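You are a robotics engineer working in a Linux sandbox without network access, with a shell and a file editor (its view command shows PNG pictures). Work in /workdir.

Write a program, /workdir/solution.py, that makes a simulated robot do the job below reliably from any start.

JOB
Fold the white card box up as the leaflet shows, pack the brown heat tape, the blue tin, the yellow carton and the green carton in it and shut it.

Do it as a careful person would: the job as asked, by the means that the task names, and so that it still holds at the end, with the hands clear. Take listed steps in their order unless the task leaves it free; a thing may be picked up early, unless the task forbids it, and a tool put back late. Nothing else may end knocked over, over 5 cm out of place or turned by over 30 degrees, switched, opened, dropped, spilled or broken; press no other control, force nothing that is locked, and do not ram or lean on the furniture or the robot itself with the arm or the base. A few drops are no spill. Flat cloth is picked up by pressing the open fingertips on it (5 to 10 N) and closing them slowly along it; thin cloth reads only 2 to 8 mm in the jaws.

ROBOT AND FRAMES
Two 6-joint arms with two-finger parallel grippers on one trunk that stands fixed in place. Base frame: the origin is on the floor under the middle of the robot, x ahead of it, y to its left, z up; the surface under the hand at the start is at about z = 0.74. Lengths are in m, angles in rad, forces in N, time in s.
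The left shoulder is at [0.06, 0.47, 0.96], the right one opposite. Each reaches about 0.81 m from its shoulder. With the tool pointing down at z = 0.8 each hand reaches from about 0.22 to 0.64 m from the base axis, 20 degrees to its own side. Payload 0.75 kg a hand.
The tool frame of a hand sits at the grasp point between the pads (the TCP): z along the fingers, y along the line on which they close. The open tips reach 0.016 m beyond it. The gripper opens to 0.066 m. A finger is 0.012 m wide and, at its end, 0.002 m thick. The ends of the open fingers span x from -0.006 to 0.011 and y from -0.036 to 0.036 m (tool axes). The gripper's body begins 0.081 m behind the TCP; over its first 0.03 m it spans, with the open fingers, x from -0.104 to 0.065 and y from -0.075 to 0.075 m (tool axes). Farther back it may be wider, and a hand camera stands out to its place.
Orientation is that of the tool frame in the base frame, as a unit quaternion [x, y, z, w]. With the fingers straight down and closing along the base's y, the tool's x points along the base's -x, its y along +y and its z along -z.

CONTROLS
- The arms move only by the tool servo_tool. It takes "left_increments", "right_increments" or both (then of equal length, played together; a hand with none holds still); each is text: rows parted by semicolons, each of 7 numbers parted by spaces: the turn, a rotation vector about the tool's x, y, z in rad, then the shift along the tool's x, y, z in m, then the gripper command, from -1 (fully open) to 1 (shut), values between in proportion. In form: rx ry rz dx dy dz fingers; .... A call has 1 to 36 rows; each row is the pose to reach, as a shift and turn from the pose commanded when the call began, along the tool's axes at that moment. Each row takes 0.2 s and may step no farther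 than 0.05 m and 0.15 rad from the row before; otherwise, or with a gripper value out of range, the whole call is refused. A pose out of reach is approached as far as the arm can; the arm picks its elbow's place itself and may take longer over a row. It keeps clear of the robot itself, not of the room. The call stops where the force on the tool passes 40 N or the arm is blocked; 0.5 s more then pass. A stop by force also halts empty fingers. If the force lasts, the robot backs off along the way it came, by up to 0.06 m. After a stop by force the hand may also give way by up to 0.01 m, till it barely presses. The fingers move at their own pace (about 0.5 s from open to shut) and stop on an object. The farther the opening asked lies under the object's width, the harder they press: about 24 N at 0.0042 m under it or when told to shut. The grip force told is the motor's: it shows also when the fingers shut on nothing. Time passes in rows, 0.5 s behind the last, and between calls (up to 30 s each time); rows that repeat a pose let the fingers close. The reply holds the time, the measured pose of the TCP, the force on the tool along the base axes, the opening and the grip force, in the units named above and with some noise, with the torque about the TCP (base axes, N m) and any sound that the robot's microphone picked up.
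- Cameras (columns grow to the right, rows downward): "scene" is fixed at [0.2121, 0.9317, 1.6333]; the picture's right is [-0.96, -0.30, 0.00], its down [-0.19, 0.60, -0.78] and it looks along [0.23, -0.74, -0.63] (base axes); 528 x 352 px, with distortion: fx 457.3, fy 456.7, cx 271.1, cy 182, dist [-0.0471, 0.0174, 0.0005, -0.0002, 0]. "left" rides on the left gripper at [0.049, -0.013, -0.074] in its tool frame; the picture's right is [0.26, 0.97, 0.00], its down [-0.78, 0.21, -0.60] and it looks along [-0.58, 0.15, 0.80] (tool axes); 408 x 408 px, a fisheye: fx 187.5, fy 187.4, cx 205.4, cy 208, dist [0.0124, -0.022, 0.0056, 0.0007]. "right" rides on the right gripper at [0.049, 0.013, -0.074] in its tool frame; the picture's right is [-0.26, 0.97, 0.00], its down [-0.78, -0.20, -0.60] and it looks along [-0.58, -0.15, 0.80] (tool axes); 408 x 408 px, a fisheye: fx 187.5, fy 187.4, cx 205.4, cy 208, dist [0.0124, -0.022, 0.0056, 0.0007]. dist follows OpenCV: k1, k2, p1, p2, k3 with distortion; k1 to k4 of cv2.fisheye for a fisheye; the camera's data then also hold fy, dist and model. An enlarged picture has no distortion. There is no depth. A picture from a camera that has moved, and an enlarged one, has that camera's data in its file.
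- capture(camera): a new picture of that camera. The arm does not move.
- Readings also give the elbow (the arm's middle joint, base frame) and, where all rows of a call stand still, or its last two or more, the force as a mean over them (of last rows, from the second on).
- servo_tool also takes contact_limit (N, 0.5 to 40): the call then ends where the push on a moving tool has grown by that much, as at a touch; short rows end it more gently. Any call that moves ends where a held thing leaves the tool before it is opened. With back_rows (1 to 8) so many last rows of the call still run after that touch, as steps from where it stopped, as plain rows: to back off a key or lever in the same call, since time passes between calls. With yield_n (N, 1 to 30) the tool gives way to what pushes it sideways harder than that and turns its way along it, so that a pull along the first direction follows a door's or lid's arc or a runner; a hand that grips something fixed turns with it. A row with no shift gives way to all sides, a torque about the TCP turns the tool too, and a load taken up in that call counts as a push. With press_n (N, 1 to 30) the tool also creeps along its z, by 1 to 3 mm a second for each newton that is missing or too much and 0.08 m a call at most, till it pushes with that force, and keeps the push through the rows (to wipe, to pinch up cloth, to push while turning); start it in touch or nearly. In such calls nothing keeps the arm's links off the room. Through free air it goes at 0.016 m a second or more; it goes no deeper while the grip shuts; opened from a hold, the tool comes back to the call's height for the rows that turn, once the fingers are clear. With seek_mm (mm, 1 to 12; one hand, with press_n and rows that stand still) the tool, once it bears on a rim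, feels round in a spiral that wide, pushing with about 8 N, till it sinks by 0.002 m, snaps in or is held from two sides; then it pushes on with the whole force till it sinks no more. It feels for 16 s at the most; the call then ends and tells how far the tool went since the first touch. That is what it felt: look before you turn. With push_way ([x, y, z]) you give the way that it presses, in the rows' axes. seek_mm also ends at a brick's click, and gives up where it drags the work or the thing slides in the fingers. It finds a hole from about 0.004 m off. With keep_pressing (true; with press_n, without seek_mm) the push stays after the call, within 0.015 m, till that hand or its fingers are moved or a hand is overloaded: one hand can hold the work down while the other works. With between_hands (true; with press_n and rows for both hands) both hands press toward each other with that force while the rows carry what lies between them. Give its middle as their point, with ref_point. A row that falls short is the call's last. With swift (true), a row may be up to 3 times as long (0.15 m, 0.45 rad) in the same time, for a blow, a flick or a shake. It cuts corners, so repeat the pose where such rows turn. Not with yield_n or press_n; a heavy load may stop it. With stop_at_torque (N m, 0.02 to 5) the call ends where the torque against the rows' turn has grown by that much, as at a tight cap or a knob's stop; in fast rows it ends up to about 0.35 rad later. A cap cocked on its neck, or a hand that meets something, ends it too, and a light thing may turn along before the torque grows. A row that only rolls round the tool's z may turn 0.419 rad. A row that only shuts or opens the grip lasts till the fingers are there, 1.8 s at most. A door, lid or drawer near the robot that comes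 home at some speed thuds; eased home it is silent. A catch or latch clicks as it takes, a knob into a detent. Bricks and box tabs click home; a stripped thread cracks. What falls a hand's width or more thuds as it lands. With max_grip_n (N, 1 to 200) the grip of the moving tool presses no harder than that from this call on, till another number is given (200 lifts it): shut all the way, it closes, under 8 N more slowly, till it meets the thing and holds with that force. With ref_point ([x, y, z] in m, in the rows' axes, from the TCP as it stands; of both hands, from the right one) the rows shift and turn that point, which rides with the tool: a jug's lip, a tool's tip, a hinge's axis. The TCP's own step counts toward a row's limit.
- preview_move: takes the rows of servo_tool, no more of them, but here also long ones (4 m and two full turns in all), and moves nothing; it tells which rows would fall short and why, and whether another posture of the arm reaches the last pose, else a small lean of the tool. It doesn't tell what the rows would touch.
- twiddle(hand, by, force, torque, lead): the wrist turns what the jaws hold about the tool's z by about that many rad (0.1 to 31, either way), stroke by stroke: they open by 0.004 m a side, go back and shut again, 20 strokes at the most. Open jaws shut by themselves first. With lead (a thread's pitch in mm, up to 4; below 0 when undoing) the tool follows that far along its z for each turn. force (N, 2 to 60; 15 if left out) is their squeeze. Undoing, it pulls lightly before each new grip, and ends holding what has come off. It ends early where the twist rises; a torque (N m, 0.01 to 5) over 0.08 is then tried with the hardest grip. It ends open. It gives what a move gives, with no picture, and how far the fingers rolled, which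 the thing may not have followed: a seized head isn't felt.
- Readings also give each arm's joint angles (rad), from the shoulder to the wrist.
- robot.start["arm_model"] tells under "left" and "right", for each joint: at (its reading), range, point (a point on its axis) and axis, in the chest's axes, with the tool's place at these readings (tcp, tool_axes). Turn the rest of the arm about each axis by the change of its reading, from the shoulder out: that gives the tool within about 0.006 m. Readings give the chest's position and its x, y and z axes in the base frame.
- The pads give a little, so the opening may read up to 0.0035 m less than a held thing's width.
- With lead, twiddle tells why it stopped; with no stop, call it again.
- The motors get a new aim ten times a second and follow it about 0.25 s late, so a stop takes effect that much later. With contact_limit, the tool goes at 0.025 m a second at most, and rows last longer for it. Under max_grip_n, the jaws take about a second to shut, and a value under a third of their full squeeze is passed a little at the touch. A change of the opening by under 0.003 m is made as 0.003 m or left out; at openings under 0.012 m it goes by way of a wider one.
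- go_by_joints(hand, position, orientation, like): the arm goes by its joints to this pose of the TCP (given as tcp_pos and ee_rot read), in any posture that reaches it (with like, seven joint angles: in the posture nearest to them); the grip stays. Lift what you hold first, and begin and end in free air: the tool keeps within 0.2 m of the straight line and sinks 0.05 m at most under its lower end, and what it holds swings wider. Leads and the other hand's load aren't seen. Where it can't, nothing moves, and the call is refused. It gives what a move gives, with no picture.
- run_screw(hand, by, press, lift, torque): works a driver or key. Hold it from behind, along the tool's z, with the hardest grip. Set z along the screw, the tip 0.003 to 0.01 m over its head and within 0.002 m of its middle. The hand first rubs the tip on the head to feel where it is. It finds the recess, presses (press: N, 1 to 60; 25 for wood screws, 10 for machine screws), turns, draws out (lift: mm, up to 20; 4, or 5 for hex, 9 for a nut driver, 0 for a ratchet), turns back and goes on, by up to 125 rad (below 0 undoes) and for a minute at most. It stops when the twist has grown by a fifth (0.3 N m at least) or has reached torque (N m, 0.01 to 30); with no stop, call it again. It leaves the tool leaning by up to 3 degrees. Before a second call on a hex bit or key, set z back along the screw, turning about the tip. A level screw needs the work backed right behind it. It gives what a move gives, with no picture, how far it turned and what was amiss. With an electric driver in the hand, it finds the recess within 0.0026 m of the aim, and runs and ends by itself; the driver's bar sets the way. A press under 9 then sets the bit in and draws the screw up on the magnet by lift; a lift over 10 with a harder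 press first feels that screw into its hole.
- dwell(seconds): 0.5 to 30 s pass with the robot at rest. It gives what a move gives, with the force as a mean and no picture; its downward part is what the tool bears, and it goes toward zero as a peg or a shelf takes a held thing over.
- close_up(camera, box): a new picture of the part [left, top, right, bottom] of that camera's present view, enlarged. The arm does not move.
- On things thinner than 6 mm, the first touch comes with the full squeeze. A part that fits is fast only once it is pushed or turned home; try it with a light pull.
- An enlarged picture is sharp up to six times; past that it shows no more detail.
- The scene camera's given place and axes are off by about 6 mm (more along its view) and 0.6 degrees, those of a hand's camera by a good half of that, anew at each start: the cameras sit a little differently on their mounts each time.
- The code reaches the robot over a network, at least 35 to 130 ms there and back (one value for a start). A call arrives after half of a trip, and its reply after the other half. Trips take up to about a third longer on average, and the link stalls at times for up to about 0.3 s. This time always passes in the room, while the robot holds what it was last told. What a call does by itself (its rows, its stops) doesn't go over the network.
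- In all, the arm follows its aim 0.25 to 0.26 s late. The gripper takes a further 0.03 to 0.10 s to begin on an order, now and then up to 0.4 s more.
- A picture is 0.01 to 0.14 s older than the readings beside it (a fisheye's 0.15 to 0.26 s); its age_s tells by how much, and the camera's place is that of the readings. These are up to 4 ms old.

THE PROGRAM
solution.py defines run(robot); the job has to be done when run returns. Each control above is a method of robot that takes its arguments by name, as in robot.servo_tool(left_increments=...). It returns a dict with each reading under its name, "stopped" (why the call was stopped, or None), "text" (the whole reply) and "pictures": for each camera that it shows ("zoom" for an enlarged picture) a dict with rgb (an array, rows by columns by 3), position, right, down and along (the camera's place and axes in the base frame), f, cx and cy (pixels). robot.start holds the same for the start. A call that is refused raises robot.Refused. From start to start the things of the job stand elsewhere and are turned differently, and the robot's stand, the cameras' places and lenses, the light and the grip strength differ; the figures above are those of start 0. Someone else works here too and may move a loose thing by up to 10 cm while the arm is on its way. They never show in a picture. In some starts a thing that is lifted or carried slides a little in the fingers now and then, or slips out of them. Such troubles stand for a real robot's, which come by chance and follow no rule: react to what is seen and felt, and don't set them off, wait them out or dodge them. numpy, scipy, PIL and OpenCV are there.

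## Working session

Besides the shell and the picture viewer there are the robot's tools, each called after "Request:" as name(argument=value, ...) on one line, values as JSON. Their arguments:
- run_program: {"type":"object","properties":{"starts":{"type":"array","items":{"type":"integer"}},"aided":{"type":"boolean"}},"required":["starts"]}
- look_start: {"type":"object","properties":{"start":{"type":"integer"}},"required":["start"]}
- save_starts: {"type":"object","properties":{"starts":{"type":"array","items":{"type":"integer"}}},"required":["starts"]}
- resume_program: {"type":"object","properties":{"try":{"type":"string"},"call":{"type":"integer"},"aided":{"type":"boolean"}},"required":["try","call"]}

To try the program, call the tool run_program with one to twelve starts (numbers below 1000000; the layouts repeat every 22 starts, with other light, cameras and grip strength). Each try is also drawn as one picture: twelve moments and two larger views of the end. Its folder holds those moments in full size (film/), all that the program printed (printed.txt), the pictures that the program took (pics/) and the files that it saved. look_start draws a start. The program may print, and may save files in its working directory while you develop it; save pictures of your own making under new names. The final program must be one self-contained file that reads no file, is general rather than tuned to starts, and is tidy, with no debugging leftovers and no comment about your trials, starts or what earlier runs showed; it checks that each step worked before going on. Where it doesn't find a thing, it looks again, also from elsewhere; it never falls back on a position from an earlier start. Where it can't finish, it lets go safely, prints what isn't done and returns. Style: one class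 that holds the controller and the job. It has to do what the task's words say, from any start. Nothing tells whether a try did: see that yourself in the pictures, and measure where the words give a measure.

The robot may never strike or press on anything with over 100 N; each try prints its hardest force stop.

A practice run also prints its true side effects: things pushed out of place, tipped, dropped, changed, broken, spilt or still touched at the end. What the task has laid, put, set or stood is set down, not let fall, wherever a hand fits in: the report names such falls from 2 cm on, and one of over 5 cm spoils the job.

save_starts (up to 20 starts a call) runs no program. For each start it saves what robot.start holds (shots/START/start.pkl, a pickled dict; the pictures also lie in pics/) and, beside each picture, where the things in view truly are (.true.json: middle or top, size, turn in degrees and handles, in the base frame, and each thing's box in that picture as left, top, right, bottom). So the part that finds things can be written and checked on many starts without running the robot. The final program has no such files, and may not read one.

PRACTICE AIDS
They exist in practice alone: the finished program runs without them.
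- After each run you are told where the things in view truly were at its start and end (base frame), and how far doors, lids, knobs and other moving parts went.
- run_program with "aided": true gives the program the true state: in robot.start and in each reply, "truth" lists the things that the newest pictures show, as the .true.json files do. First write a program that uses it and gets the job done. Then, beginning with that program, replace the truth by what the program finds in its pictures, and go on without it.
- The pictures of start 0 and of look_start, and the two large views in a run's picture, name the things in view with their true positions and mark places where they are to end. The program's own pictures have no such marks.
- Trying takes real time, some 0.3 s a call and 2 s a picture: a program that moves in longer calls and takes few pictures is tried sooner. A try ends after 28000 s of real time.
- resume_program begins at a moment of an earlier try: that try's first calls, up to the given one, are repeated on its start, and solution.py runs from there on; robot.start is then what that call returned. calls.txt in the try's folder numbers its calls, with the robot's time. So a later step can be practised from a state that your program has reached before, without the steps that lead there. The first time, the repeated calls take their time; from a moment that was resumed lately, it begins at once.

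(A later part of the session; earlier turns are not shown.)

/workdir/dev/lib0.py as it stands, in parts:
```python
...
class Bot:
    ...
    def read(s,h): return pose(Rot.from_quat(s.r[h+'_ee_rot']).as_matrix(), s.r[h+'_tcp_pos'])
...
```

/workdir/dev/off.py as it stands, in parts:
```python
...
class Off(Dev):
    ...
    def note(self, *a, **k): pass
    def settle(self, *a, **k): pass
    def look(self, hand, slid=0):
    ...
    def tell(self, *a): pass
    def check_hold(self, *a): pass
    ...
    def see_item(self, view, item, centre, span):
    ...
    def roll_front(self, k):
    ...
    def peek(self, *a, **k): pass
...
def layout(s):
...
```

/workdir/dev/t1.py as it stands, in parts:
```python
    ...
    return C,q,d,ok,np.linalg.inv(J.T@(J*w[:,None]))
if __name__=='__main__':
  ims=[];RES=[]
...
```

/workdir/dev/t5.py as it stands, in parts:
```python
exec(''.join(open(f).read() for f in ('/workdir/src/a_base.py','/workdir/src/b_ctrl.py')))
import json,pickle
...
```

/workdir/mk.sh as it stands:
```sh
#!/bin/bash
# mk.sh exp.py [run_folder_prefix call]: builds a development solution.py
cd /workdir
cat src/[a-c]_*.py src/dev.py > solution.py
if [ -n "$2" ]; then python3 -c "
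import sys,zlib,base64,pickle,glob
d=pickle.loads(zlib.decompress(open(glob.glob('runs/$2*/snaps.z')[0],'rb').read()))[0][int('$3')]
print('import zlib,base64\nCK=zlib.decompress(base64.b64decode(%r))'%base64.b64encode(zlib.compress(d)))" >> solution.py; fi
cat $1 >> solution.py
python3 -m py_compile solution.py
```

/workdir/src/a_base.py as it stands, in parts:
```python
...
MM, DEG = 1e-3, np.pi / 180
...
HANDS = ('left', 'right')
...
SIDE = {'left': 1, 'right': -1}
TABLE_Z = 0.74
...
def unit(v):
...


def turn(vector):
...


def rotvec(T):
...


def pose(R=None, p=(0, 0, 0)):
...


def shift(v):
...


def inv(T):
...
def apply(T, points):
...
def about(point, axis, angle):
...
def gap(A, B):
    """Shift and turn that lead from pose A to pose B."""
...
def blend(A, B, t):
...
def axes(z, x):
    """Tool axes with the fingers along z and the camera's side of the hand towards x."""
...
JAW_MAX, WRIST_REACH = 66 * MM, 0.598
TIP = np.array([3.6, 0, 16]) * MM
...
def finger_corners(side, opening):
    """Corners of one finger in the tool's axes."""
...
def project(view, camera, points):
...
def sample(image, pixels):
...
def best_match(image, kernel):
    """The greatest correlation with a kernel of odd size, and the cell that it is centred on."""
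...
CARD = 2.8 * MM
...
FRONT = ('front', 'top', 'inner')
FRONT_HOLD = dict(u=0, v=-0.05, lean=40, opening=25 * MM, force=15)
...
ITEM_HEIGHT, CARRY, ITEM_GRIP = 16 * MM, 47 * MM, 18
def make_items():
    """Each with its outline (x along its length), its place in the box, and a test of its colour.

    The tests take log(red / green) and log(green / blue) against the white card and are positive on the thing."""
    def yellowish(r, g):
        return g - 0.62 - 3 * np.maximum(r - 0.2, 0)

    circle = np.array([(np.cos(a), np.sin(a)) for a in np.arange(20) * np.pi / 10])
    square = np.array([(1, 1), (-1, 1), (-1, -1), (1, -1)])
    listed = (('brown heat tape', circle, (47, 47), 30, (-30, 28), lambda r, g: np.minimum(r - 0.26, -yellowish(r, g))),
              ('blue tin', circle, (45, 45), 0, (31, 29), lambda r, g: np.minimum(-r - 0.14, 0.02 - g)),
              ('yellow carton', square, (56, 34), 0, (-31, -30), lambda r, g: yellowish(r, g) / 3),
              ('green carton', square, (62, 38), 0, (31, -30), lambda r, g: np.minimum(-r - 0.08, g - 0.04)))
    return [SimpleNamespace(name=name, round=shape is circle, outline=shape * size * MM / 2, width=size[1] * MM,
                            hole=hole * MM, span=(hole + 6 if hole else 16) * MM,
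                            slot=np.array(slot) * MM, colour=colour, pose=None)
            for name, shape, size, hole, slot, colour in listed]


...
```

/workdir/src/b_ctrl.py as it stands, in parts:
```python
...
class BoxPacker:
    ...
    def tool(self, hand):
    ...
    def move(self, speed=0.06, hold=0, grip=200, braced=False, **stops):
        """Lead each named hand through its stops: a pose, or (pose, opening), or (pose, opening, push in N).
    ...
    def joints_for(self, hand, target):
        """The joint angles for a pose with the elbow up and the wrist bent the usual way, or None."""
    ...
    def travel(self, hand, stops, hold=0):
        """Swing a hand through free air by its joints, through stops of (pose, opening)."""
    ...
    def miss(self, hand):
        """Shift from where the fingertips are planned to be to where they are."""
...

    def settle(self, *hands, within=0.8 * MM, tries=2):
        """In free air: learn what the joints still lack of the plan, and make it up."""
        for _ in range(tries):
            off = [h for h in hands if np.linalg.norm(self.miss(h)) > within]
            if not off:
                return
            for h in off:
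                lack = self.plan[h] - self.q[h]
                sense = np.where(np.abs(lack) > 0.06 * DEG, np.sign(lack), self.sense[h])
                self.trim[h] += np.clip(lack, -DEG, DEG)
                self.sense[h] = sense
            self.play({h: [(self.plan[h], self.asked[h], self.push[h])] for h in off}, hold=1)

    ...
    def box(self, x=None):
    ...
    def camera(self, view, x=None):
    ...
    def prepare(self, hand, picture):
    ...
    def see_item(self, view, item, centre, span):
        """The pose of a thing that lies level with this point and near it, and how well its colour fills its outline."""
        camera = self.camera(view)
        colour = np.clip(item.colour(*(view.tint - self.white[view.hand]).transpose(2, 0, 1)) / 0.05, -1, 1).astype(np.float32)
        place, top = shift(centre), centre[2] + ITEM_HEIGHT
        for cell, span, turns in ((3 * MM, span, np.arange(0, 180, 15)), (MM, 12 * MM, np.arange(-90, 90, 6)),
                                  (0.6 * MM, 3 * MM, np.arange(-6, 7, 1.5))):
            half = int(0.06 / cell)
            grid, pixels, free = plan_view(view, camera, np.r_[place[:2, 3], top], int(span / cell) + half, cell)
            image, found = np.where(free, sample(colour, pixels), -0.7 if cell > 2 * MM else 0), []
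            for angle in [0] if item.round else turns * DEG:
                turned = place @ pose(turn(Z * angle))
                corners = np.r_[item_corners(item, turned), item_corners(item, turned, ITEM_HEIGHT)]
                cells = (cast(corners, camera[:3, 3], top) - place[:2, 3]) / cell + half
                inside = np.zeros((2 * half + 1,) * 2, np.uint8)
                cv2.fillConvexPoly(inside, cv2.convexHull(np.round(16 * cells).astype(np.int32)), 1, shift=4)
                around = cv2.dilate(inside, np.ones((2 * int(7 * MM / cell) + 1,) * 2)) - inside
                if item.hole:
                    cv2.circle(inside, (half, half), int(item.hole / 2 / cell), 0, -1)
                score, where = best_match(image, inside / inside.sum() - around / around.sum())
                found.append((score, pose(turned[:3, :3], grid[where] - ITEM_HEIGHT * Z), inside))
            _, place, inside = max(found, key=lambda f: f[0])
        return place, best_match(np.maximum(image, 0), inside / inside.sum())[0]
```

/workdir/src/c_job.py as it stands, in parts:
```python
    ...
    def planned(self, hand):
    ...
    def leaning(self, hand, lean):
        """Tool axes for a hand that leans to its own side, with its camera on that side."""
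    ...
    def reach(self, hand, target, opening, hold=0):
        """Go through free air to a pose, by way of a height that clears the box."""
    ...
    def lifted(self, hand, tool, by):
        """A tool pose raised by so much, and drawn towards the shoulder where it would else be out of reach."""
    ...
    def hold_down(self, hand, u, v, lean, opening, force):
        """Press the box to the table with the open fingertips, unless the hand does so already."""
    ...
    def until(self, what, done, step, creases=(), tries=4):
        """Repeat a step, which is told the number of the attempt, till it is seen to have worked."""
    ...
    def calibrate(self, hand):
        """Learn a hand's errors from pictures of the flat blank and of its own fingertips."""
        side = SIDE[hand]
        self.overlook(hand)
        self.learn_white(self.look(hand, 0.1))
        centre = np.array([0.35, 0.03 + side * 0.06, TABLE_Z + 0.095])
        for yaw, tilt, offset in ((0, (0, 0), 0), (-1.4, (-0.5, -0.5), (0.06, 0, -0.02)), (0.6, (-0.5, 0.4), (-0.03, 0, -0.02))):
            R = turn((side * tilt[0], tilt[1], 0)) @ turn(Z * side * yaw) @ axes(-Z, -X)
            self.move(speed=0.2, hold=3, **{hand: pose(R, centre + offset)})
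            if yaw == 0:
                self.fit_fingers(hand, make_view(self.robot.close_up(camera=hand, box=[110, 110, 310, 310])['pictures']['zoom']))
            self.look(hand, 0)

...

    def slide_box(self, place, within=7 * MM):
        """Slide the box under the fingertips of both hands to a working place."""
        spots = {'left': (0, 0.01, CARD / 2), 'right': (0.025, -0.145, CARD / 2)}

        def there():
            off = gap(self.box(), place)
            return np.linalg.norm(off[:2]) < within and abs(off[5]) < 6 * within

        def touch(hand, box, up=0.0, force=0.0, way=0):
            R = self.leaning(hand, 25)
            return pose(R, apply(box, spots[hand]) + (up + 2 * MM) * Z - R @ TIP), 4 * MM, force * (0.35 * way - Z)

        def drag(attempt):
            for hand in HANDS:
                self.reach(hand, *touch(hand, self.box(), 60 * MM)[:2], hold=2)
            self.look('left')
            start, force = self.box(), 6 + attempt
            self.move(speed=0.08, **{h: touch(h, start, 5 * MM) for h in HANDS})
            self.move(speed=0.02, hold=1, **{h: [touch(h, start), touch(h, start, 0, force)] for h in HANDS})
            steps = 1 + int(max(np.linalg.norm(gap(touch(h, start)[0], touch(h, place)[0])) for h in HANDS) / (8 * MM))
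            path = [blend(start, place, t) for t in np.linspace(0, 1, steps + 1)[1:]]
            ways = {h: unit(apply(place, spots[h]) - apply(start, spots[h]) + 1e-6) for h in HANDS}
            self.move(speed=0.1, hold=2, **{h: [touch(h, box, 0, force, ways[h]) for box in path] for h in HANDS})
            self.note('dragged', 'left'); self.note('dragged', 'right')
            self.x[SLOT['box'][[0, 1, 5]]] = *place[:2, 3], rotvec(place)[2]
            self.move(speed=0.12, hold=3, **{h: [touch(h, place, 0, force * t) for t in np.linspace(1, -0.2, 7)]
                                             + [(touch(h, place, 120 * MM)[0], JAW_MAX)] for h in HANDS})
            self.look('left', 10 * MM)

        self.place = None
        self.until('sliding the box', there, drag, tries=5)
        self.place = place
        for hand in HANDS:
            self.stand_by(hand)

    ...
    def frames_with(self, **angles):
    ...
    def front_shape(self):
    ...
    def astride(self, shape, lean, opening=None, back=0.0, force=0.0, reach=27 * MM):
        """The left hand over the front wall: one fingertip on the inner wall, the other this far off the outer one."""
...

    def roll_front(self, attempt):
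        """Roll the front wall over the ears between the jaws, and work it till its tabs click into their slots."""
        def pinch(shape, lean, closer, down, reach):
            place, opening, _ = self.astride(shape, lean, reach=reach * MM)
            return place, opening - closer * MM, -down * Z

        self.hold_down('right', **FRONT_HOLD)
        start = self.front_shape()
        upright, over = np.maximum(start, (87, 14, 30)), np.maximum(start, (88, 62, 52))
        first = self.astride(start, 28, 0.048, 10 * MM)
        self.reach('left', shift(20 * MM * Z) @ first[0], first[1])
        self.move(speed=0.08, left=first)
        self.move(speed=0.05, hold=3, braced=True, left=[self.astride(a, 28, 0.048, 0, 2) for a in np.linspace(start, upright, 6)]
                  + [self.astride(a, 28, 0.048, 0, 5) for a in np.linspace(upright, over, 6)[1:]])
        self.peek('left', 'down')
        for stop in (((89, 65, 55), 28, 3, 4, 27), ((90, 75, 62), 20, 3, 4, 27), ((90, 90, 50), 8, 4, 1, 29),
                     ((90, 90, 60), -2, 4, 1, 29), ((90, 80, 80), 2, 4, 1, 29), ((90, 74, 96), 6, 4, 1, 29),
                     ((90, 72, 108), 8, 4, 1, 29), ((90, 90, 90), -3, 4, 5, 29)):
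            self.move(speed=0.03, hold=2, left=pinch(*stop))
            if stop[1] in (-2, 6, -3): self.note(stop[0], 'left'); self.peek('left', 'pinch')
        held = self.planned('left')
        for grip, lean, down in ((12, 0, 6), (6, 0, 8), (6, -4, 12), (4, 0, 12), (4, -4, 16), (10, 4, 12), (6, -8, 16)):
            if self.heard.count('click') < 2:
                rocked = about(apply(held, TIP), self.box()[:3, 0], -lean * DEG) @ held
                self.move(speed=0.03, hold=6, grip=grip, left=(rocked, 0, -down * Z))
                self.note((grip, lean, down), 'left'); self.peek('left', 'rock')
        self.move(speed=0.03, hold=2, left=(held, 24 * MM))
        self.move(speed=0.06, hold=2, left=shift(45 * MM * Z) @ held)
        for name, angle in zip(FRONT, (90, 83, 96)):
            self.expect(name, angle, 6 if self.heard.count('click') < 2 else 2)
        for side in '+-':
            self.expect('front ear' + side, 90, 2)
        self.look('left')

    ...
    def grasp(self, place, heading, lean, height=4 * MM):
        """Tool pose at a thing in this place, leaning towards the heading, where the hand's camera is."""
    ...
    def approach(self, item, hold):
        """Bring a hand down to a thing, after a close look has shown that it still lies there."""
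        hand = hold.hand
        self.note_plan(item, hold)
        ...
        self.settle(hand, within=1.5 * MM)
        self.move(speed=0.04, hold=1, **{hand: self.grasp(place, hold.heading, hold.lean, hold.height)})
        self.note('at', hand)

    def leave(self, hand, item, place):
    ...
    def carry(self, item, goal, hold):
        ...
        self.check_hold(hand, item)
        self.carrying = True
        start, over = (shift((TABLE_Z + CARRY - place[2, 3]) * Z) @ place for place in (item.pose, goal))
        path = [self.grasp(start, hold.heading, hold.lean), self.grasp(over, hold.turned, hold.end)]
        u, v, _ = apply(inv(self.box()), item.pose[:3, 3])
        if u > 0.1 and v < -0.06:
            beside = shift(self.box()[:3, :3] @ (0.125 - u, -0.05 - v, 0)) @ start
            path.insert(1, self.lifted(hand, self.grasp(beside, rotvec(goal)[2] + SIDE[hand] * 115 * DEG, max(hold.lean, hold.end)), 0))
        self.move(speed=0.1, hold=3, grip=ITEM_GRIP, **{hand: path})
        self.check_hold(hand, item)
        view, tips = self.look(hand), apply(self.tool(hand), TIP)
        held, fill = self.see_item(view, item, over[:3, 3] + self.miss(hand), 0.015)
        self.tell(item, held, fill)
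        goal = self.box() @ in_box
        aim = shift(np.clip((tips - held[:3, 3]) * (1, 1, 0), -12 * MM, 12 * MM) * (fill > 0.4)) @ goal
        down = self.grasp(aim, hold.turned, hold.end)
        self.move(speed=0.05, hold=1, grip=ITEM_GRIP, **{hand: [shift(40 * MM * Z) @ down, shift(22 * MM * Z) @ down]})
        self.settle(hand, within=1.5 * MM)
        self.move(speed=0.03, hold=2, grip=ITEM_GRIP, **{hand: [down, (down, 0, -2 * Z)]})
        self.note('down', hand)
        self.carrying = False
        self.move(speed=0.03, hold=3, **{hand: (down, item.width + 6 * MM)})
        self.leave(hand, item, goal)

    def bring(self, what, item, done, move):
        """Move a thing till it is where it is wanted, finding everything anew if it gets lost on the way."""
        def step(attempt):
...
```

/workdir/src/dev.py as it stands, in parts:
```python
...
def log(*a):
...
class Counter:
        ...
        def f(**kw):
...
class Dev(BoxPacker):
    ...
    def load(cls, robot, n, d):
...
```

View /workdir/tmp/m.png

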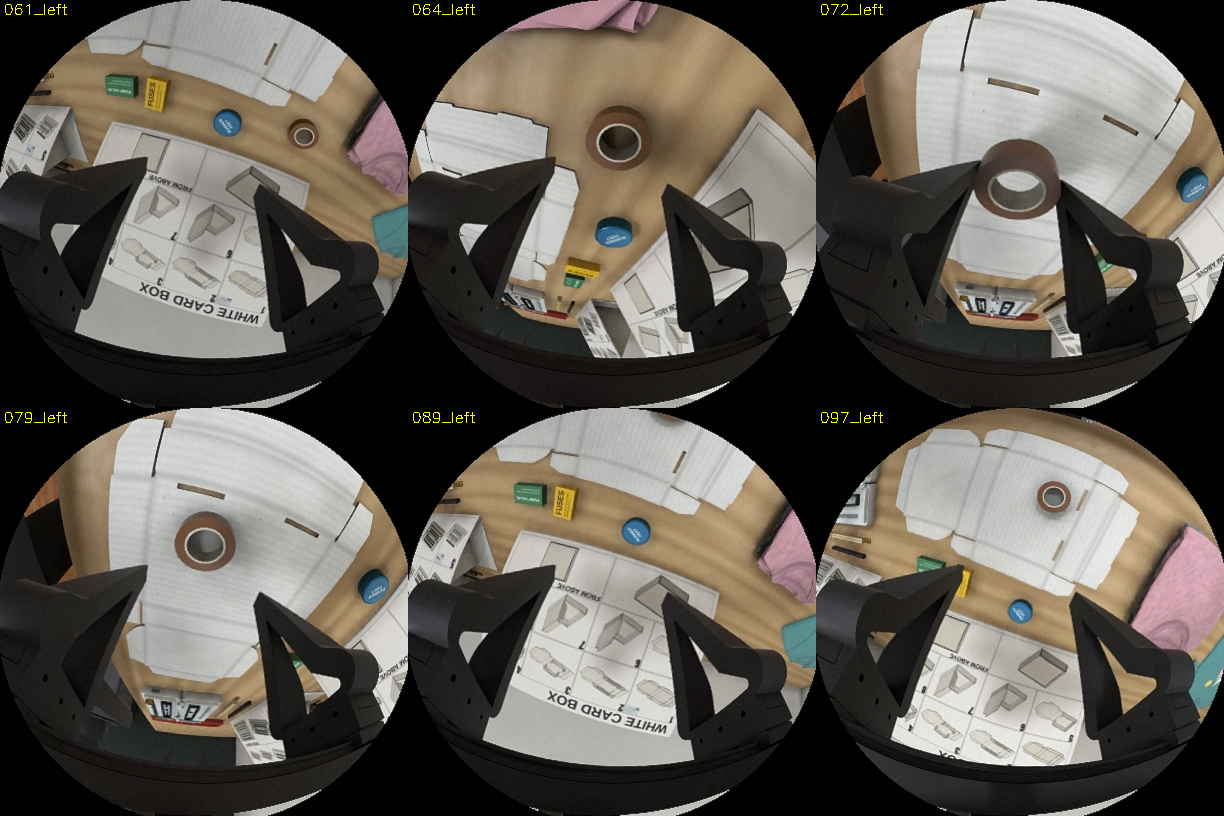

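```bash
cd /workdir && cat >> dev/off.py <<'E'

import zlib
def run_data(prefix):
    """snaps, looks, and {call number: picture dict} of a run"""
    d = glob.glob('/workdir/runs/%s*' % prefix)[0] if '_start' not in prefix else '/workdir/runs/' + prefix
    S, L = pickle.loads(zlib.decompress(open(d + '/snaps.z', 'rb').read()))
    calls = [int(l.split()[0]) for l in open(d + '/calls.txt') if l.split()[-1] in ('capture', 'close_up')]
    files = sorted(f for f in glob.glob(d + '/pics/*.png') if '/000_' not in f)
    return S, L, dict(zip(calls[-len(files):], files))
def load_pic(f):
    p = json.load(open(f[:-3] + 'json')); p['rgb'] = cv2.imread(f)[:, :, ::-1].copy(); return p
def restore(blob, cls=None):
    st = pickle.loads(blob); st = st if isinstance(st, tuple) else (0, st)
    return (cls or Dev).load(SimpleNamespace(start={}, Refused=Exception), *st)
E
cat > dev/t15.py <<'E'
exec(open('/workdir/dev/off.py').read())
for run in ('062_start13','062_start0','062_start4'):
    S,L,P=run_data(run)
    for line in open('runs/%s/log.txt'%run):
        m=re.match(r'\s+#(\d+) (\w+) brown (\S+) (\S+) fill (\S+) \(T(\S+) (\S+) (\S+)',line)
        if not m or abs(float(m[6]))>15 or int(m[1])>100: continue
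        n=int(m[1]); j=restore(S[max(k for k in S if k<n)]); f=P[n]; hand='left' if 'left' in f else 'right'
        v=j.prepare(hand,load_pic(f)); c=np.array([float(m[3])*MM,float(m[4])*MM,.756+(.047 if m[2]=='carry' else 0)])
        ring=lambda r,z=0: project(v,j.camera(v),c+np.array([(r*np.cos(a),r*np.sin(a),z) for a in np.linspace(0,6.28,40)]))
        t=sample(v.tint,ring(.0195))-j.white[hand]; o=sample(v.tint,ring(.04,-.016))-j.white[hand]
        print(run[4:],n,m[2],m[5],'tape',np.round(np.percentile(t,(25,50,75),axis=0).T*100).astype(int).tolist(),np.median(sample(v.rgb,ring(.0195)),0),'around',np.round(np.median(o,0)*100),np.median(sample(v.rgb,ring(.04,-.016)),0))
E
python3 dev/t15.py
```

```text
start13 25 find_items 0.68 tape [[33, 34, 35], [28, 32, 34]] [113.0  78.5  54.0] around [17.0 27.0] [159.5 137.0 103.5]
start13 47 find_items 0.68 tape [[33, 33, 34], [30, 32, 33]] [103.0  71.0  48.0] around [17.0 27.0] [146.5 124.0  91.5]
start13 49 approach 0.67 tape [[32, 34, 35], [24, 30, 32]] [94.0 66.0 46.5] around [17.0 27.0] [144.5 123.5  91.5]
start13 62 leave 0.32 tape [[25, 30, 33], [18, 23, 26]] [107.5  77.5  58.0] around [0.0 0.0] [173.5 175.0 173.5]
start13 75 find_items 0.26 tape [[29, 30, 31], [20, 22, 25]] [116.0  84.0  64.5] around [0.0 0.0] [191.5 193.0 190.0]
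start13 81 find_items 0.25 tape [[29, 30, 32], [23, 24, 26]] [106.5  76.5  56.5] around [0.0 0.0] [190.0 191.0 188.0]
start0 33 find_items 0.67 tape [[29, 32, 33], [32, 33, 34]] [94.5 67.0 42.0] around [20.0 29.0] [143.5 120.0  81.0]
start0 69 find_items 0.71 tape [[29, 34, 34], [33, 35, 36]] [87.0 62.0 39.0] around [20.0 29.0] [133.0 110.5  74.5]
start0 71 approach 0.71 tape [[32, 34, 36], [26, 31, 33]] [82.5 58.0 38.5] around [18.0 27.0] [131.0 111.0  78.0]
start0 77 carry 0.16 tape [[16, 19, 25], [8, 9, 15]] [71.0 59.0 49.0] around [1.0 1.0] [153.5 157.0 144.5]
start0 83 leave 0.35 tape [[26, 30, 33], [17, 22, 26]] [99.0 72.0 51.0] around [ 0.0 -0.0] [159.0 164.0 152.5]
start0 90 find_items 0.17 tape [[2, 29, 31], [-6, 4, 24]] [49.0 38.5 27.0] around [ 0.0 -0.0] [68.0 64.5 50.0]
start0 96 find_items 0.39 tape [[31, 32, 33], [25, 27, 29]] [106.0  76.0  52.0] around [ 0.0 -0.0] [181.0 185.5 172.5]
start4 25 find_items 0.70 tape [[31, 32, 33], [32, 33, 34]] [116.0  81.0  54.0] around [19.0 31.0] [167.5 142.0  99.0]
start4 46 find_items 0.70 tape [[30, 33, 34], [32, 34, 34]] [105.0  74.0  48.0] around [19.0 31.0] [150.0 125.0  88.0]
start4 48 approach 0.79 tape [[36, 37, 39], [31, 34, 37]] [110.5  74.5  49.5] around [18.0 29.0] [165.0 139.0  99.5]
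start4 54 carry 0.21 tape [[23, 27, 33], [14, 18, 27]] [78.5 61.5 47.5] around [0.0 1.0] [163.0 165.0 158.0]
start4 60 leave 0.45 tape [[29, 32, 35], [21, 25, 30]] [131.5  93.5  66.5] around [0.0 0.0] [217.5 220.5 213.0]
```

```bash
cd /workdir && cat > dev/t16.py <<'E'
exec(open('/workdir/dev/off.py').read())
j=layout(0)
for hand in ('left',):
    side=SIDE[hand]
    centre = np.array([0.35, 0.03 + side * 0.06, TABLE_Z + 0.095])
    for yaw, tilt, offset in ((0, (0, 0), 0), (-1.4, (-0.5, -0.5), (0.06, 0, -0.02)), (0.6, (-0.5, 0.4), (-0.03, 0, -0.02)),(-1.5, (-0.55, 0), (0.08, -0.04, -0.02)),(-1.5, (-0.5, -0.1), (0.08, -0.06, -0.02)),(-1.5, (-0.5, 0), (0.06, -0.06, -0.02)),(0.6, (-0.5, 0.4), (-0.02, -0.02, -0.02)),(0.5, (-0.3, 0.3), (-0.02, -0.02, -0.02))):
        R = turn((side * tilt[0], tilt[1], 0)) @ turn(Z * side * yaw) @ axes(-Z, -X)
        print(hand,yaw,tilt,offset,j.joints_for(hand,pose(R,centre+offset))/DEG, j.joints_for('right',pose(turn((-tilt[0], tilt[1], 0)) @ turn(-Z * yaw) @ axes(-Z, -X),(centre+offset-(0,.03,0))*(1,-1,1)+(0,.03,0)))/DEG)
E
python3 dev/t16.py; cat > dev/t17.py <<'E'
exec(open('/workdir/dev/off.py').read())
def draw(j,stops,name):
    tiles=[]
    for shape,(T,op,_) in stops:
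        im=np.full((400,400,3),255,np.uint8); B=inv(j.box()); P=lambda p:(int((p[1]-.02)*3500),int(380-p[2]*3500))
        fr=j.frames_with(**dict(zip(FRONT,shape)))
        for n,a,b in (('base',0.02,.0716),('front',.0716,.1097),('top',.1097,.1164),('inner',.1164,.1545)):
            cv2.line(im,P(apply(B@fr[n],(0,a,0))),P(apply(B@fr[n],(0,b,0))),(150,150,150),9)
        cv2.rectangle(im,P((0,.067,.0025)),P((0,.0698,.0352)),(0,160,0),-1)
        for s in (1,-1):
            c=apply(B@T,finger_corners(s,op)); cv2.polylines(im,[cv2.convexHull(np.array([P(p) for p in c]))],True,(0,0,200),1)
        cv2.putText(im,'%s w%.0f'%(np.round(shape).astype(int),op*1000),(5,15),0,.5,(0,0,0),1); tiles.append(im)
    tiles+=[0*tiles[0]]*(-len(tiles)%4)
    cv2.imwrite(name,np.vstack([np.hstack(tiles[i:i+4]) for i in range(0,len(tiles),4)]))
if __name__=='__main__':
    j=layout(7)
    S=[(s,j.astride(s,28,.048)) for s in ((46,3,13),(87,14,30),(88,45,70),(51,56,52))]+[(s,j.astride(s,l,reach=r*MM)) for s,l,r in (((51,56,52),28,27),((88,56,52),28,27),((89,50,70),24,26),((90,55,85),12,25),((90,58,100),6,25),((90,62,112),6,25),((90,62,118),4,25),((90,80,100),-4,25))]
    draw(j,S,'tmp/m.png')
E
python3 dev/t17.py
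```

```text
left 0 (0, 0) 0 [52.6 33.3 85.2  0.0 61.5 52.6] [56.6 42.5 68.2  0.0 69.3 56.5]
left -1.4 (-0.5, -0.5) (0.06, 0, -0.02) [ 48.1  28.1 111.8 -99.9   2.1  67.1] [ 53.4  34.1  99.8 -42.8   8.1  13.7]
left 0.6 (-0.5, 0.4) (-0.03, 0, -0.02) [40.6 34.0 97.8 45.7 56.7 46.0] [46.0 40.2 85.7 44.4 57.9 54.6]
left -1.5 (-0.55, 0) (0.08, -0.04, -0.02) [ 40.5  39.7  84.2  37.5  40.8 -71.1] [ 45.4  47.0  69.9  31.7  44.2 -60.0]
left -1.5 (-0.5, -0.1) (0.08, -0.06, -0.02) [ 44.5  40.1  82.5  27.9  35.9 -61.2] [ 49.1  48.2  66.6  21.4  41.3 -50.1]
left -1.5 (-0.5, 0) (0.06, -0.06, -0.02) [ 44.5  39.9  82.7  31.4  40.9 -62.5] [ 49.1  48.0  66.8  25.9  45.8 -52.0]
left 0.6 (-0.5, 0.4) (-0.02, -0.02, -0.02) [41.7 37.0 92.0 44.7 58.1 49.1] [46.8 43.7 78.7 43.1 60.0 57.9]
left 0.5 (-0.3, 0.3) (-0.02, -0.02, -0.02) [46.1 36.4 87.9 28.9 58.7 58.9] [50.7 44.2 72.8 27.4 63.2 66.7]
```

View /workdir/tmp/m.png

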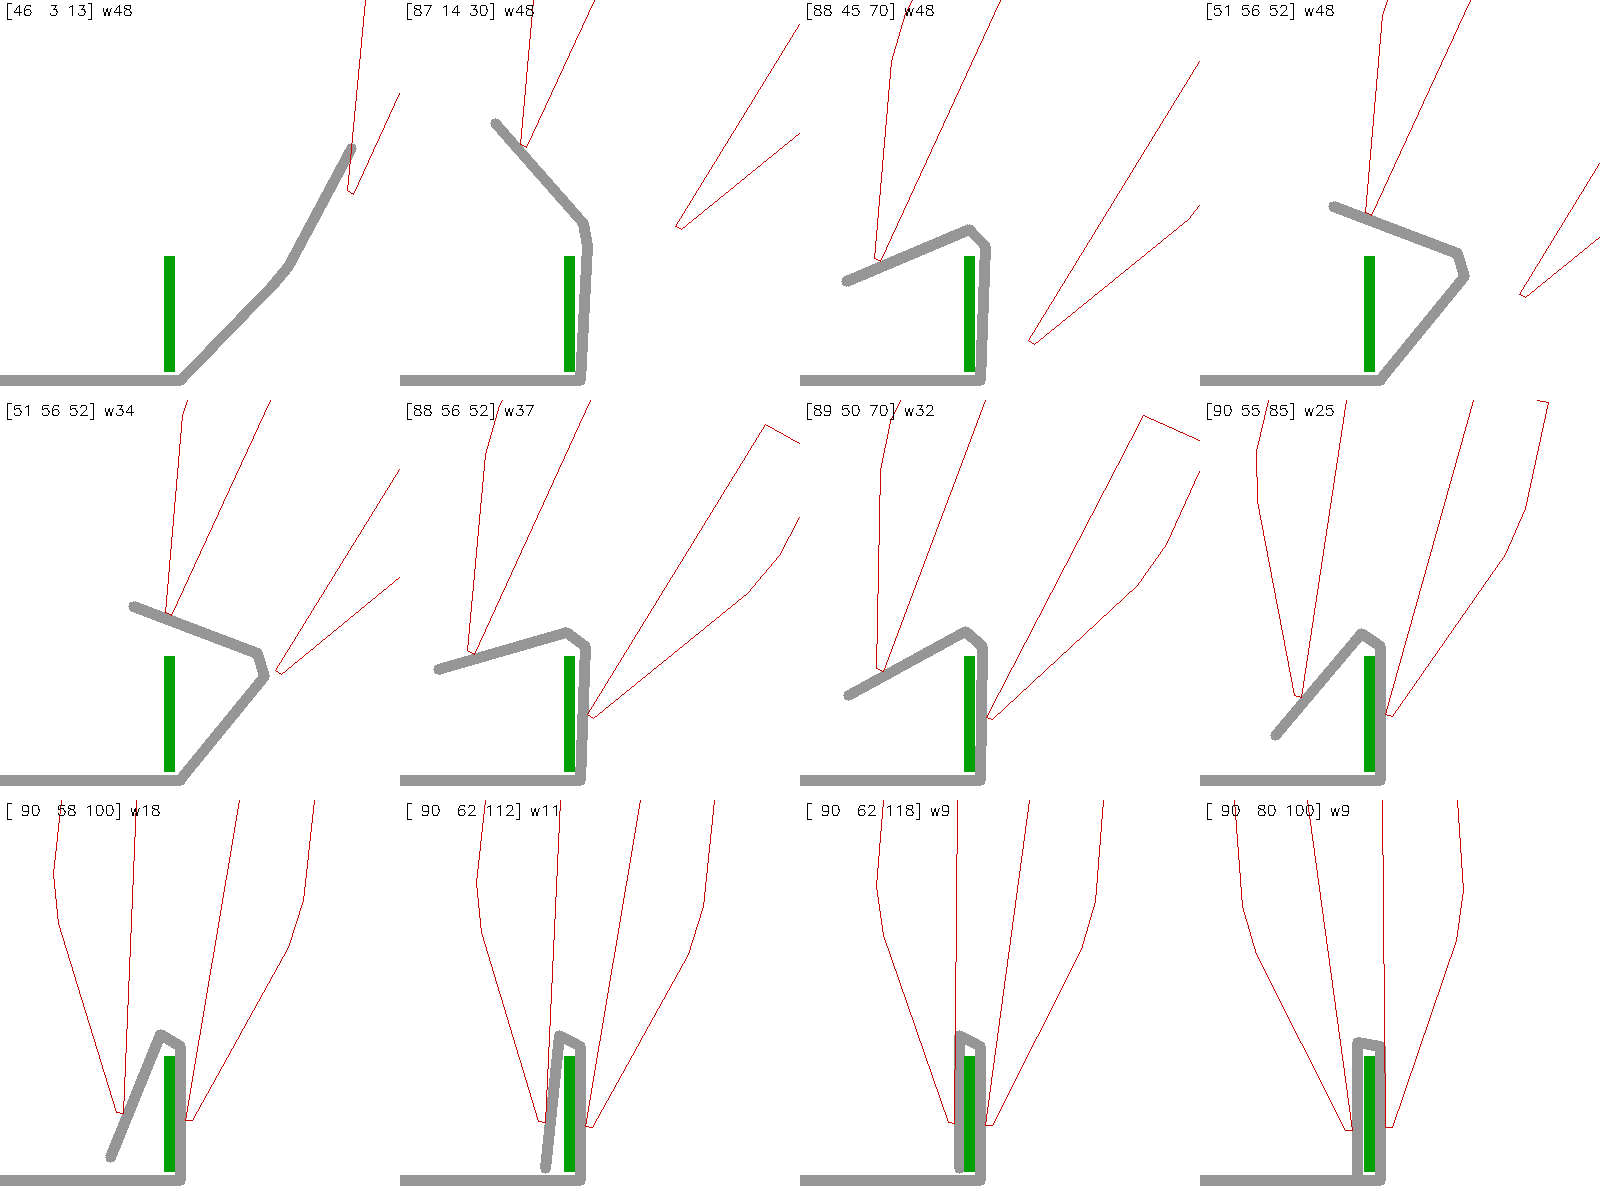

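```bash
cd /workdir && python3 - <<'E'
s=open('src/c_job.py').read()
# calibration poses
s=s.replace("((0, (0, 0), 0), (-1.4, (-0.5, -0.5), (0.06, 0, -0.02)), (0.6, (-0.5, 0.4), (-0.03, 0, -0.02))):","((0, (0, 0), (0, 0, 0)), (0.6, (-0.5, 0.4), (-0.03, 0, -0.02)), (-1.5, (-0.5, -0.1), (0.07, -0.05, -0.02))):")
s=s.replace("self.move(speed=0.2, hold=3, **{hand: pose(R, centre + offset)})","self.travel(hand, [(pose(R, centre + np.multiply(offset, (1, side, 1))), JAW_MAX)], hold=3)")
# drag
s=s.replace("spots = {'left': (0, 0.01, CARD / 2), 'right': (0.025, -0.145, CARD / 2)}","spots = {'left': (-0.02, 0.03, CARD / 2), 'right': (0.045, -0.2, CARD / 2)}")
s=s.replace("""            R = self.leaning(hand, 25)
            return pose(R, apply(box, spots[hand]) + (up + 2 * MM) * Z - R @ TIP), 4 * MM, force * (0.35 * way - Z)""","""            R = self.leaning(hand, 14)
            return pose(R, apply(box, spots[hand]) + (up + MM) * Z - R @ TIP), 4 * MM, force * (0.35 * way - Z)""")
s=s.replace("""            steps = 1 + int(max(np.linalg.norm(gap(touch(h, start)[0], touch(h, place)[0])) for h in HANDS) / (8 * MM))
            path = [blend(start, place, t) for t in np.linspace(0, 1, steps + 1)[1:]]
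""","""            steps = 1 + int(max(np.linalg.norm(gap(touch(h, start)[0], touch(h, place)[0])) for h in HANDS) / (8 * MM))
            beyond = about(apply(place, -0.085 * Y), Z, np.clip(0.4 * gap(start, place)[5], -4 * DEG, 4 * DEG)) @ place
            path = [blend(start, beyond, t) for t in np.linspace(0, 1, steps + 1)[1:]]
""")
s=s.replace("ways = {h: unit(apply(place, spots[h])","ways = {h: unit(apply(beyond, spots[h])")
s=s.replace("""[touch(h, place, 0, force * t) for t in np.linspace(1, -0.2, 7)]
                                             + [(touch(h, place, 120 * MM)[0], JAW_MAX)] for h in HANDS})""","""[touch(h, beyond, 0, force * t) for t in np.linspace(1, -0.2, 7)]
                                             + [(touch(h, place, 110 * MM)[0], JAW_MAX)] for h in HANDS})""")
s=s.replace("return np.linalg.norm(off[:2]) < within and abs(off[5]) < 6 * within","return np.linalg.norm(off[:2]) < within and abs(off[5]) < 7 * within")
s=s.replace("def slide_box(self, place, within=7 * MM):","def slide_box(self, place, within=8 * MM):")
s=s.replace("self.until('sliding the box', there, drag, tries=5)","self.until('sliding the box', there, drag, tries=6)")
# carry with the pose in the hand
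a=s.index("        self.carrying = True\n        start, over =")
b=s.index("        self.note('down', hand)")
s=s[:a]+'''        self.carrying = True
        start, over = (shift((TABLE_Z + CARRY - place[2, 3]) * Z) @ place for place in (item.pose, goal))
        path = [self.grasp(start, hold.heading, hold.lean), self.grasp(over, hold.turned, hold.end)]
        u, v, _ = apply(inv(self.box()), item.pose[:3, 3])
        if u > 0.1 and v < -0.06:
            beside = shift(self.box()[:3, :3] @ (0.125 - u, -0.05 - v, 0)) @ start
            path.insert(1, self.lifted(hand, self.grasp(beside, rotvec(goal)[2] + SIDE[hand] * 115 * DEG, max(hold.lean, hold.end)), 0))
        in_hand = apply(inv(self.tool(hand)), item.pose[:3, 3])
        in_hand[1] = 0
        higher = shift(self.miss(hand)[2] * Z)
        self.move(speed=0.1, hold=3, grip=ITEM_GRIP, **{hand: [higher @ stop for stop in path]})
        self.check_hold(hand, item)
        view = self.look(hand)
        held, fill = self.see_item(view, item, apply(self.tool(hand), in_hand), 0.015)
        self.tell(item, held, fill)
        slid = apply(inv(self.tool(hand)), held[:3, 3])[0] - in_hand[0]
        if fill > 0.4 and abs(slid) > 4 * MM:
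            in_hand[0] += slid
        goal = self.box() @ in_box
        down = self.grasp(goal, hold.turned, hold.end)
        down = shift(goal[:3, 3] - apply(down, in_hand)) @ down
        self.move(speed=0.05, hold=1, grip=ITEM_GRIP, **{hand: [shift(40 * MM * Z) @ down, shift(22 * MM * Z) @ down]})
        self.settle(hand, within=1.2 * MM, max_grip_n=ITEM_GRIP)
        self.move(speed=0.03, hold=2, grip=ITEM_GRIP, **{hand: [down, (down, 0, -2 * Z)]})
'''+s[b:]
s=s.replace("""        self.move(speed=0.04, hold=1, **{hand: self.grasp(place, hold.heading, hold.lean, hold.height)})
""","""        self.move(speed=0.04, hold=1, **{hand: self.grasp(place, hold.heading, hold.lean, hold.height)})
        self.settle(hand, within=2 * MM, tries=1)
""")
# roll
a=s.index("    def roll_front(self, attempt):")
b=s.index("        held = self.planned('left')")
s=s[:a]+'''    def roll_front(self, attempt):
        """Roll the front wall over the ears between the jaws, and work it till its tabs click into their slots.

        The fingertip creeps up the inner wall meanwhile, so that the tabs are kept off the floor till they are over the slots."""
        def pinch(shape, lean, reach):
            place, opening, _ = self.astride(shape, lean, reach=reach * MM)
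            return place, opening - 3.5 * MM

        self.hold_down('right', **FRONT_HOLD)
        start = self.front_shape()
        upright, over = np.maximum(start, (87, 14, 30)), np.maximum(start, (88, 48, 66))
        if start[1:].sum() < 60:
            first = self.astride(start, 28, 0.048, 10 * MM)
            path = [self.astride(a, 28, 0.048, 0, 2, 29 * MM) for a in np.linspace(start, upright, 6)]
        else:
            first = self.astride(start, 42, None, 6 * MM)
            path = [self.astride(a, lean, None, 6 * MM) for a, lean in zip(np.linspace(start, upright, 6), np.linspace(42, 28, 6))]
            first = first[0], first[1] + 16 * MM
        self.reach('left', shift(20 * MM * Z) @ first[0], first[1])
        self.move(speed=0.08, left=first)
        self.move(speed=0.05, hold=3, braced=True, left=path); self.peek('left', 'upright')
        self.move(speed=0.05, hold=3, braced=True, left=[self.astride(a, 28, 0.048, 0, 4, reach * MM) for a, reach in zip(np.linspace(upright, over, 6), np.linspace(29, 25, 6))])
        self.peek('left', 'down')
        for stop in (((89, 50, 68), 28, 25), ((90, 55, 85), 16, 24), ((90, 58, 100), 9, 23), ((90, 62, 112), 6, 22), ((90, 64, 116), 4, 22)):
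            self.move(speed=0.03, hold=2, left=pinch(*stop))
            self.note(stop[0], 'left'); self.peek('left', 'pinch')
'''+s[b:]
s=s.replace("for grip, lean, down in ((12, 0, 6), (6, 0, 8), (6, -4, 12), (4, 0, 12), (4, -4, 16), (10, 4, 12), (6, -8, 16)):","for grip, lean, down in ((10, -8, 8), (6, -12, 12), (4, -4, 12), (4, -12, 16), (10, 0, 12), (6, -14, 16)):")
open('src/c_job.py','w').write(s)

s=open('src/b_ctrl.py').read()
s=s.replace("def settle(self, *hands, within=0.8 * MM, tries=2):","def settle(self, *hands, within=0.8 * MM, tries=2, **options):").replace("for h in off}, hold=1)","for h in off}, hold=1, **options)")
s=s.replace("""                found.append((score, pose(turned[:3, :3], grid[where] - ITEM_HEIGHT * Z), inside))
            _, place, inside = max(found, key=lambda f: f[0])
        return place, best_match(np.maximum(image, 0), inside / inside.sum())[0]""","""                found.append((score, pose(turned[:3, :3], grid[where] - ITEM_HEIGHT * Z), kernel))
            _, place, kernel = max(found, key=lambda f: f[0])
        return place, best_match(np.maximum(image, 0), kernel)[0]""")
s=s.replace("                score, where = best_match(image, inside / inside.sum() - around / around.sum())\n","                kernel = inside / inside.sum() - around / around.sum()\n                score, where = best_match(image, kernel)\n")
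open('src/b_ctrl.py','w').write(s)
s=open('src/a_base.py').read()
s=s.replace("lambda r, g: np.minimum(r - 0.26, -yellowish(r, g))","lambda r, g: np.min([2 * (r - 0.6 * g - 0.07), g, 0.5 - r], 0)")
open('src/a_base.py','w').write(s)
E
cat > dev/t18.py <<'E'
exec(open('/workdir/dev/off.py').read())
# item detection on the pictures of earlier runs
res={}
for run in sys.argv[1:]:
    S,L,P=run_data(run)
    for line in open('runs/%s/log.txt'%run):
        m=re.match(r'\s+#(\d+) (\w+) (\w+) (\S+) (\S+) fill (\S+) \(T(\S+) (\S+) ([^ )]+)',line)
        if not m or int(m[1])>112: continue
        n=int(m[1]); j=restore(S[max(k for k in S if k<n)]); f=P[n]; hand='left' if 'left' in f else 'right'
        it=[i for i in j.items if i.name.startswith(m[3])][0]
        if m[3]!='brown' and n>60: continue
        v=j.prepare(hand,load_pic(f)); true=np.array([float(m[4])+float(m[7]),float(m[5])+float(m[8])])*MM
        c,span=(np.array([.48,.05,.74]),.36) if m[2]=='find_items' else (np.r_[true,.74+(.047 if m[2]=='carry' else 0)],.015 if m[2]=='carry' else .04)
        p,fill=j.see_item(v,it,c,span)
        res.setdefault(m[3],[]).append('%s%d:%.2f(%.0f,%.0f)'%(m[2][0],n,fill,*(true-p[:2,3])*1000))
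    for k,v in res.items(): print(run[4:],k,*v)
    res={}
E
python3 dev/t18.py 062_start0 062_start13 062_start4; cat > exp/e40.py <<'E'


def job(j):
    j.free_x = .6
    j.roll_front(0)
    log(j.heard)
E
./mk.sh exp/e40.py 061 165
```

```text
start0 brown f33:0.52(5,-4) f69:0.46(6,-5) a71:0.72(3,-7) c77:0.47(-0,2) l83:0.80(-1,-4) f90:0.38(-1,-4) f93:0.30(-0,-6) f96:0.80(1,-4) f99:0.73(1,-7) a102:0.00(-27,115) f109:0.36(0,-4) f112:0.17(-176,-301)
start0 blue f33:0.77(4,-4)
start0 yellow f33:0.88(1,-4)
start0 green f33:0.86(1,-5)
start13 brown f25:0.76(3,4) f47:0.73(2,4) a49:0.78(3,2) c56:0.66(1,4) l62:0.79(2,4) f69:0.11(-152,-225) f72:0.17(-153,-226) f75:0.80(3,3) f78:0.75(3,0) f81:0.77(2,2) f84:0.00(-461,250)
start13 blue f25:0.81(3,3) f47:0.81(2,4)
start13 yellow f25:0.86(3,4) a28:0.84(2,2) l35:0.88(0,1) f47:0.87(3,4)
start13 green f25:0.86(3,2) f47:0.86(2,4)
start4 brown f25:0.61(-0,8) f46:0.59(-1,7) a48:0.77(-1,6) c54:0.65(0,1) l60:0.79(0,5)
start4 blue f25:0.73(2,8) f46:0.73(2,6)
start4 yellow f25:0.89(1,7) f46:0.90(1,7)
start4 green f25:0.86(2,6) a28:0.90(2,5) l34:0.90(2,5) f46:0.86(1,6)
```

Request:
resume_program(try="061_start7", call=165, aided=true)

```text
start 7: the program ran to its end; ended at 382 s after 32 calls; force stops 0; side effects: spares box is still touched; picture: runs/063_start7/film.png
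truly, at the start (base frame, m): white card box middle [0.401, 0.051, 0.741], turned 175.0 degrees; brown heat tape middle [0.572, 0.182, 0.748], turned -19.0 degrees; white card box inside top [0.401, 0.05, 0.743], turned 175.0 degrees; blue tin middle [0.584, 0.081, 0.748], turned -91.0 degrees; yellow carton middle [0.565, -0.011, 0.748], turned -175.0 degrees; green carton middle [0.591, -0.101, 0.748], turned 74.0 degrees; white card box right lid wing middle [0.295, -0.119, 0.741], turned to 0.0 degrees (shut 90.0, open 0.0); white card box lid middle [0.386, -0.124, 0.741], turned to 0.0 degrees (shut 90.0, open 0.0); white card box lid flap middle [0.379, -0.205, 0.741], turned to 0.0 degrees (shut 90.0, open 0.0); white card box right back ear middle [0.293, -0.03, 0.741], turned to 0.0 degrees (shut 90.0, open 0.0); white card box back wall middle [0.393, -0.039, 0.741], turned to -0.0 degrees (shut 90.0, open 0.0); brass thumb nut middle [0.325, -0.313, 0.773], turned -90.0 degrees; white card box right front ear middle [0.309, 0.151, 0.741], turned to 0.0 degrees (shut 90.0, open 0.0); white card box left lid wing middle [0.476, -0.135, 0.741], turned to 0.0 degrees (shut 90.0, open 0.0); white card box wall top middle [0.411, 0.164, 0.741], turned to 0.0 degrees (shut 90.0, open 0.0); white card box front wall middle [0.409, 0.142, 0.741], turned to -0.0 degrees (shut 90.0, open 0.0)
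truly, at the end (base frame, m): white card box middle [0.388, 0.054, 0.741], turned -179.0 degrees; brown heat tape middle [0.572, 0.182, 0.748], turned -19.0 degrees; white card box inside top [0.388, 0.052, 0.743], turned -179.0 degrees; blue tin middle [0.584, 0.081, 0.748], turned -91.0 degrees; yellow carton middle [0.565, -0.011, 0.748], turned -175.0 degrees; green carton middle [0.591, -0.101, 0.748], turned 74.0 degrees; white card box back wall middle [0.389, -0.037, 0.742], turned to 0.4 degrees (shut 90.0, open 0.0); white card box inner wall middle [0.387, 0.131, 0.786], turned to 45.4 degrees (shut 90.0, open 0.0); white card box wall top middle [0.387, 0.149, 0.774], turned to 57.1 degrees (shut 90.0, open 0.0); white card box right back ear middle [0.328, -0.015, 0.761], turned to 89.5 degrees (shut 90.0, open 0.0); white card box left back ear middle [0.449, -0.014, 0.76], turned to 88.8 degrees (shut 90.0, open 0.0); white card box front wall middle [0.387, 0.138, 0.756], turned to 50.8 degrees (shut 90.0, open 0.0); white card box left front ear middle [0.446, 0.123, 0.76], turned to 89.4 degrees (shut 90.0, open 0.0); white card box right front ear middle [0.329, 0.122, 0.761], turned to 88.2 degrees (shut 90.0, open 0.0); white card box right side middle [0.306, 0.053, 0.761], turned to 87.6 degrees (shut 90.0, open 0.0); white card box left side middle [0.47, 0.055, 0.761], turned to 89.8 degrees (shut 90.0, open 0.0)
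truly, parts that move: white card box right lid wing turns from 90 (shut) to 0 (open) degrees: 0 at the start, 0 to 0.2 on the way, 0.2 at the end; white card box lid turns from 90 (shut) to 0 (open) degrees: 0 at the start, -0.2 to 0.3 on the way, -0 at the end; white card box lid flap turns from 90 (shut) to 0 (open) degrees: 0 at the start, 0 to 0 on the way, 0 at the end; white card box right back ear turns from 90 (shut) to 0 (open) degrees: 0 at the start, -40.4 to 162 on the way, 89.5 at the end; white card box back wall turns from 90 (shut) to 0 (open) degrees: -0 at the start, -0.1 to 1 on the way, 0.4 at the end; white card box right front ear turns from 90 (shut) to 0 (open) degrees: 0 at the start, -40.5 to 164 on the way, 88.2 at the end; white card box left lid wing turns from 90 (shut) to 0 (open) degrees: 0 at the start, 0 to 0.1 on the way, 0.1 at the end; white card box wall top turns from 90 (shut) to 0 (open) degrees: 0 at the start, 0 to 97.7 on the way, 57.1 at the end
```

```bash
cd /workdir; cat runs/063*/log.txt | cut -c1-200
```

```text
  #169 upright | front 91 | top 11 | inner 24 (T+6 +0)
  #171 down | front 78 | top 80 | inner 32 (T+6 +0)
   #172 (89, 50, 68) l w 30.4/5N miss [-2.3  1.4 -0.2] F [-10   8   4]
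  #173 pinch | front 86 | top 82 (T+6 +0)
  #174 STOP ['job', 'roll_front', 'move'] stopped in row 8 (left hand): the held thing left the tool; the commanded pose is now the measured o
   #175 (90, 55, 85) l w 21.5/3N miss [-0.8  1.0  0.3] F [-4  5  2]
  #176 pinch | front 88 | top 94 | inner 43 | side- 90 | front ear+ 90 (T+6 +0)
   #177 (90, 58, 100) l w 15.1/10N miss [-0.5  0.5  1.4] F [-7  8  3]
  #178 pinch | top 98 | inner 58 (T+6 +0)
   #179 (90, 62, 112) l w 14.7/21N miss [-0.6 -2.7  2.3] F [-5  5  1]
  #180 pinch (T+6 +0)
   #181 (90, 64, 116) l w 14.7/21N miss [-0.7 -3.9  2.6] F [-5  6  2]
  #182 pinch (T+6 +0)
   #183 (10, -8, 8) l w 16.1/12N miss [-0.3 -3.7  3.1] F [-5  4 13]
  #184 rock (T+6 +0)
   #185 (6, -12, 12) l w 17.7/8N miss [-0.2 -3.6  2.5] F [-1  3 18]
  #186 rock (T+6 +0)
   #187 (4, -4, 12) l w 17.5/2N miss [-0.7 -4.1  0.5] F [  7 -10   5]
  #188 rock (T+6 +0)
   #189 (4, -12, 16) l w 19.5/6N miss [-0.8 -4.6 -1.4] F [-3  3 18]
  #190 rock (T+6 +0)
   #191 (10, 0, 12) l w 17.5/9N miss [-2.2 -4.9 -2.8] F [ 10 -15  -1]
  #192 rock (T+5 +0)
   #193 (6, -14, 16) l w 21.1/8N miss [-2.4 -4.6 -3.4] F [-2  3 16]
  #194 rock (T+5 +0)
#197 roll_front l 383 54 1.0 fit 0.62/55 (T+5 -0 +0) | front 93/T51 | top 75/T57 | inner 93/T45 | side- 88 | front ear- 88

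CHECKPOINT end call 197 t 382.0
```

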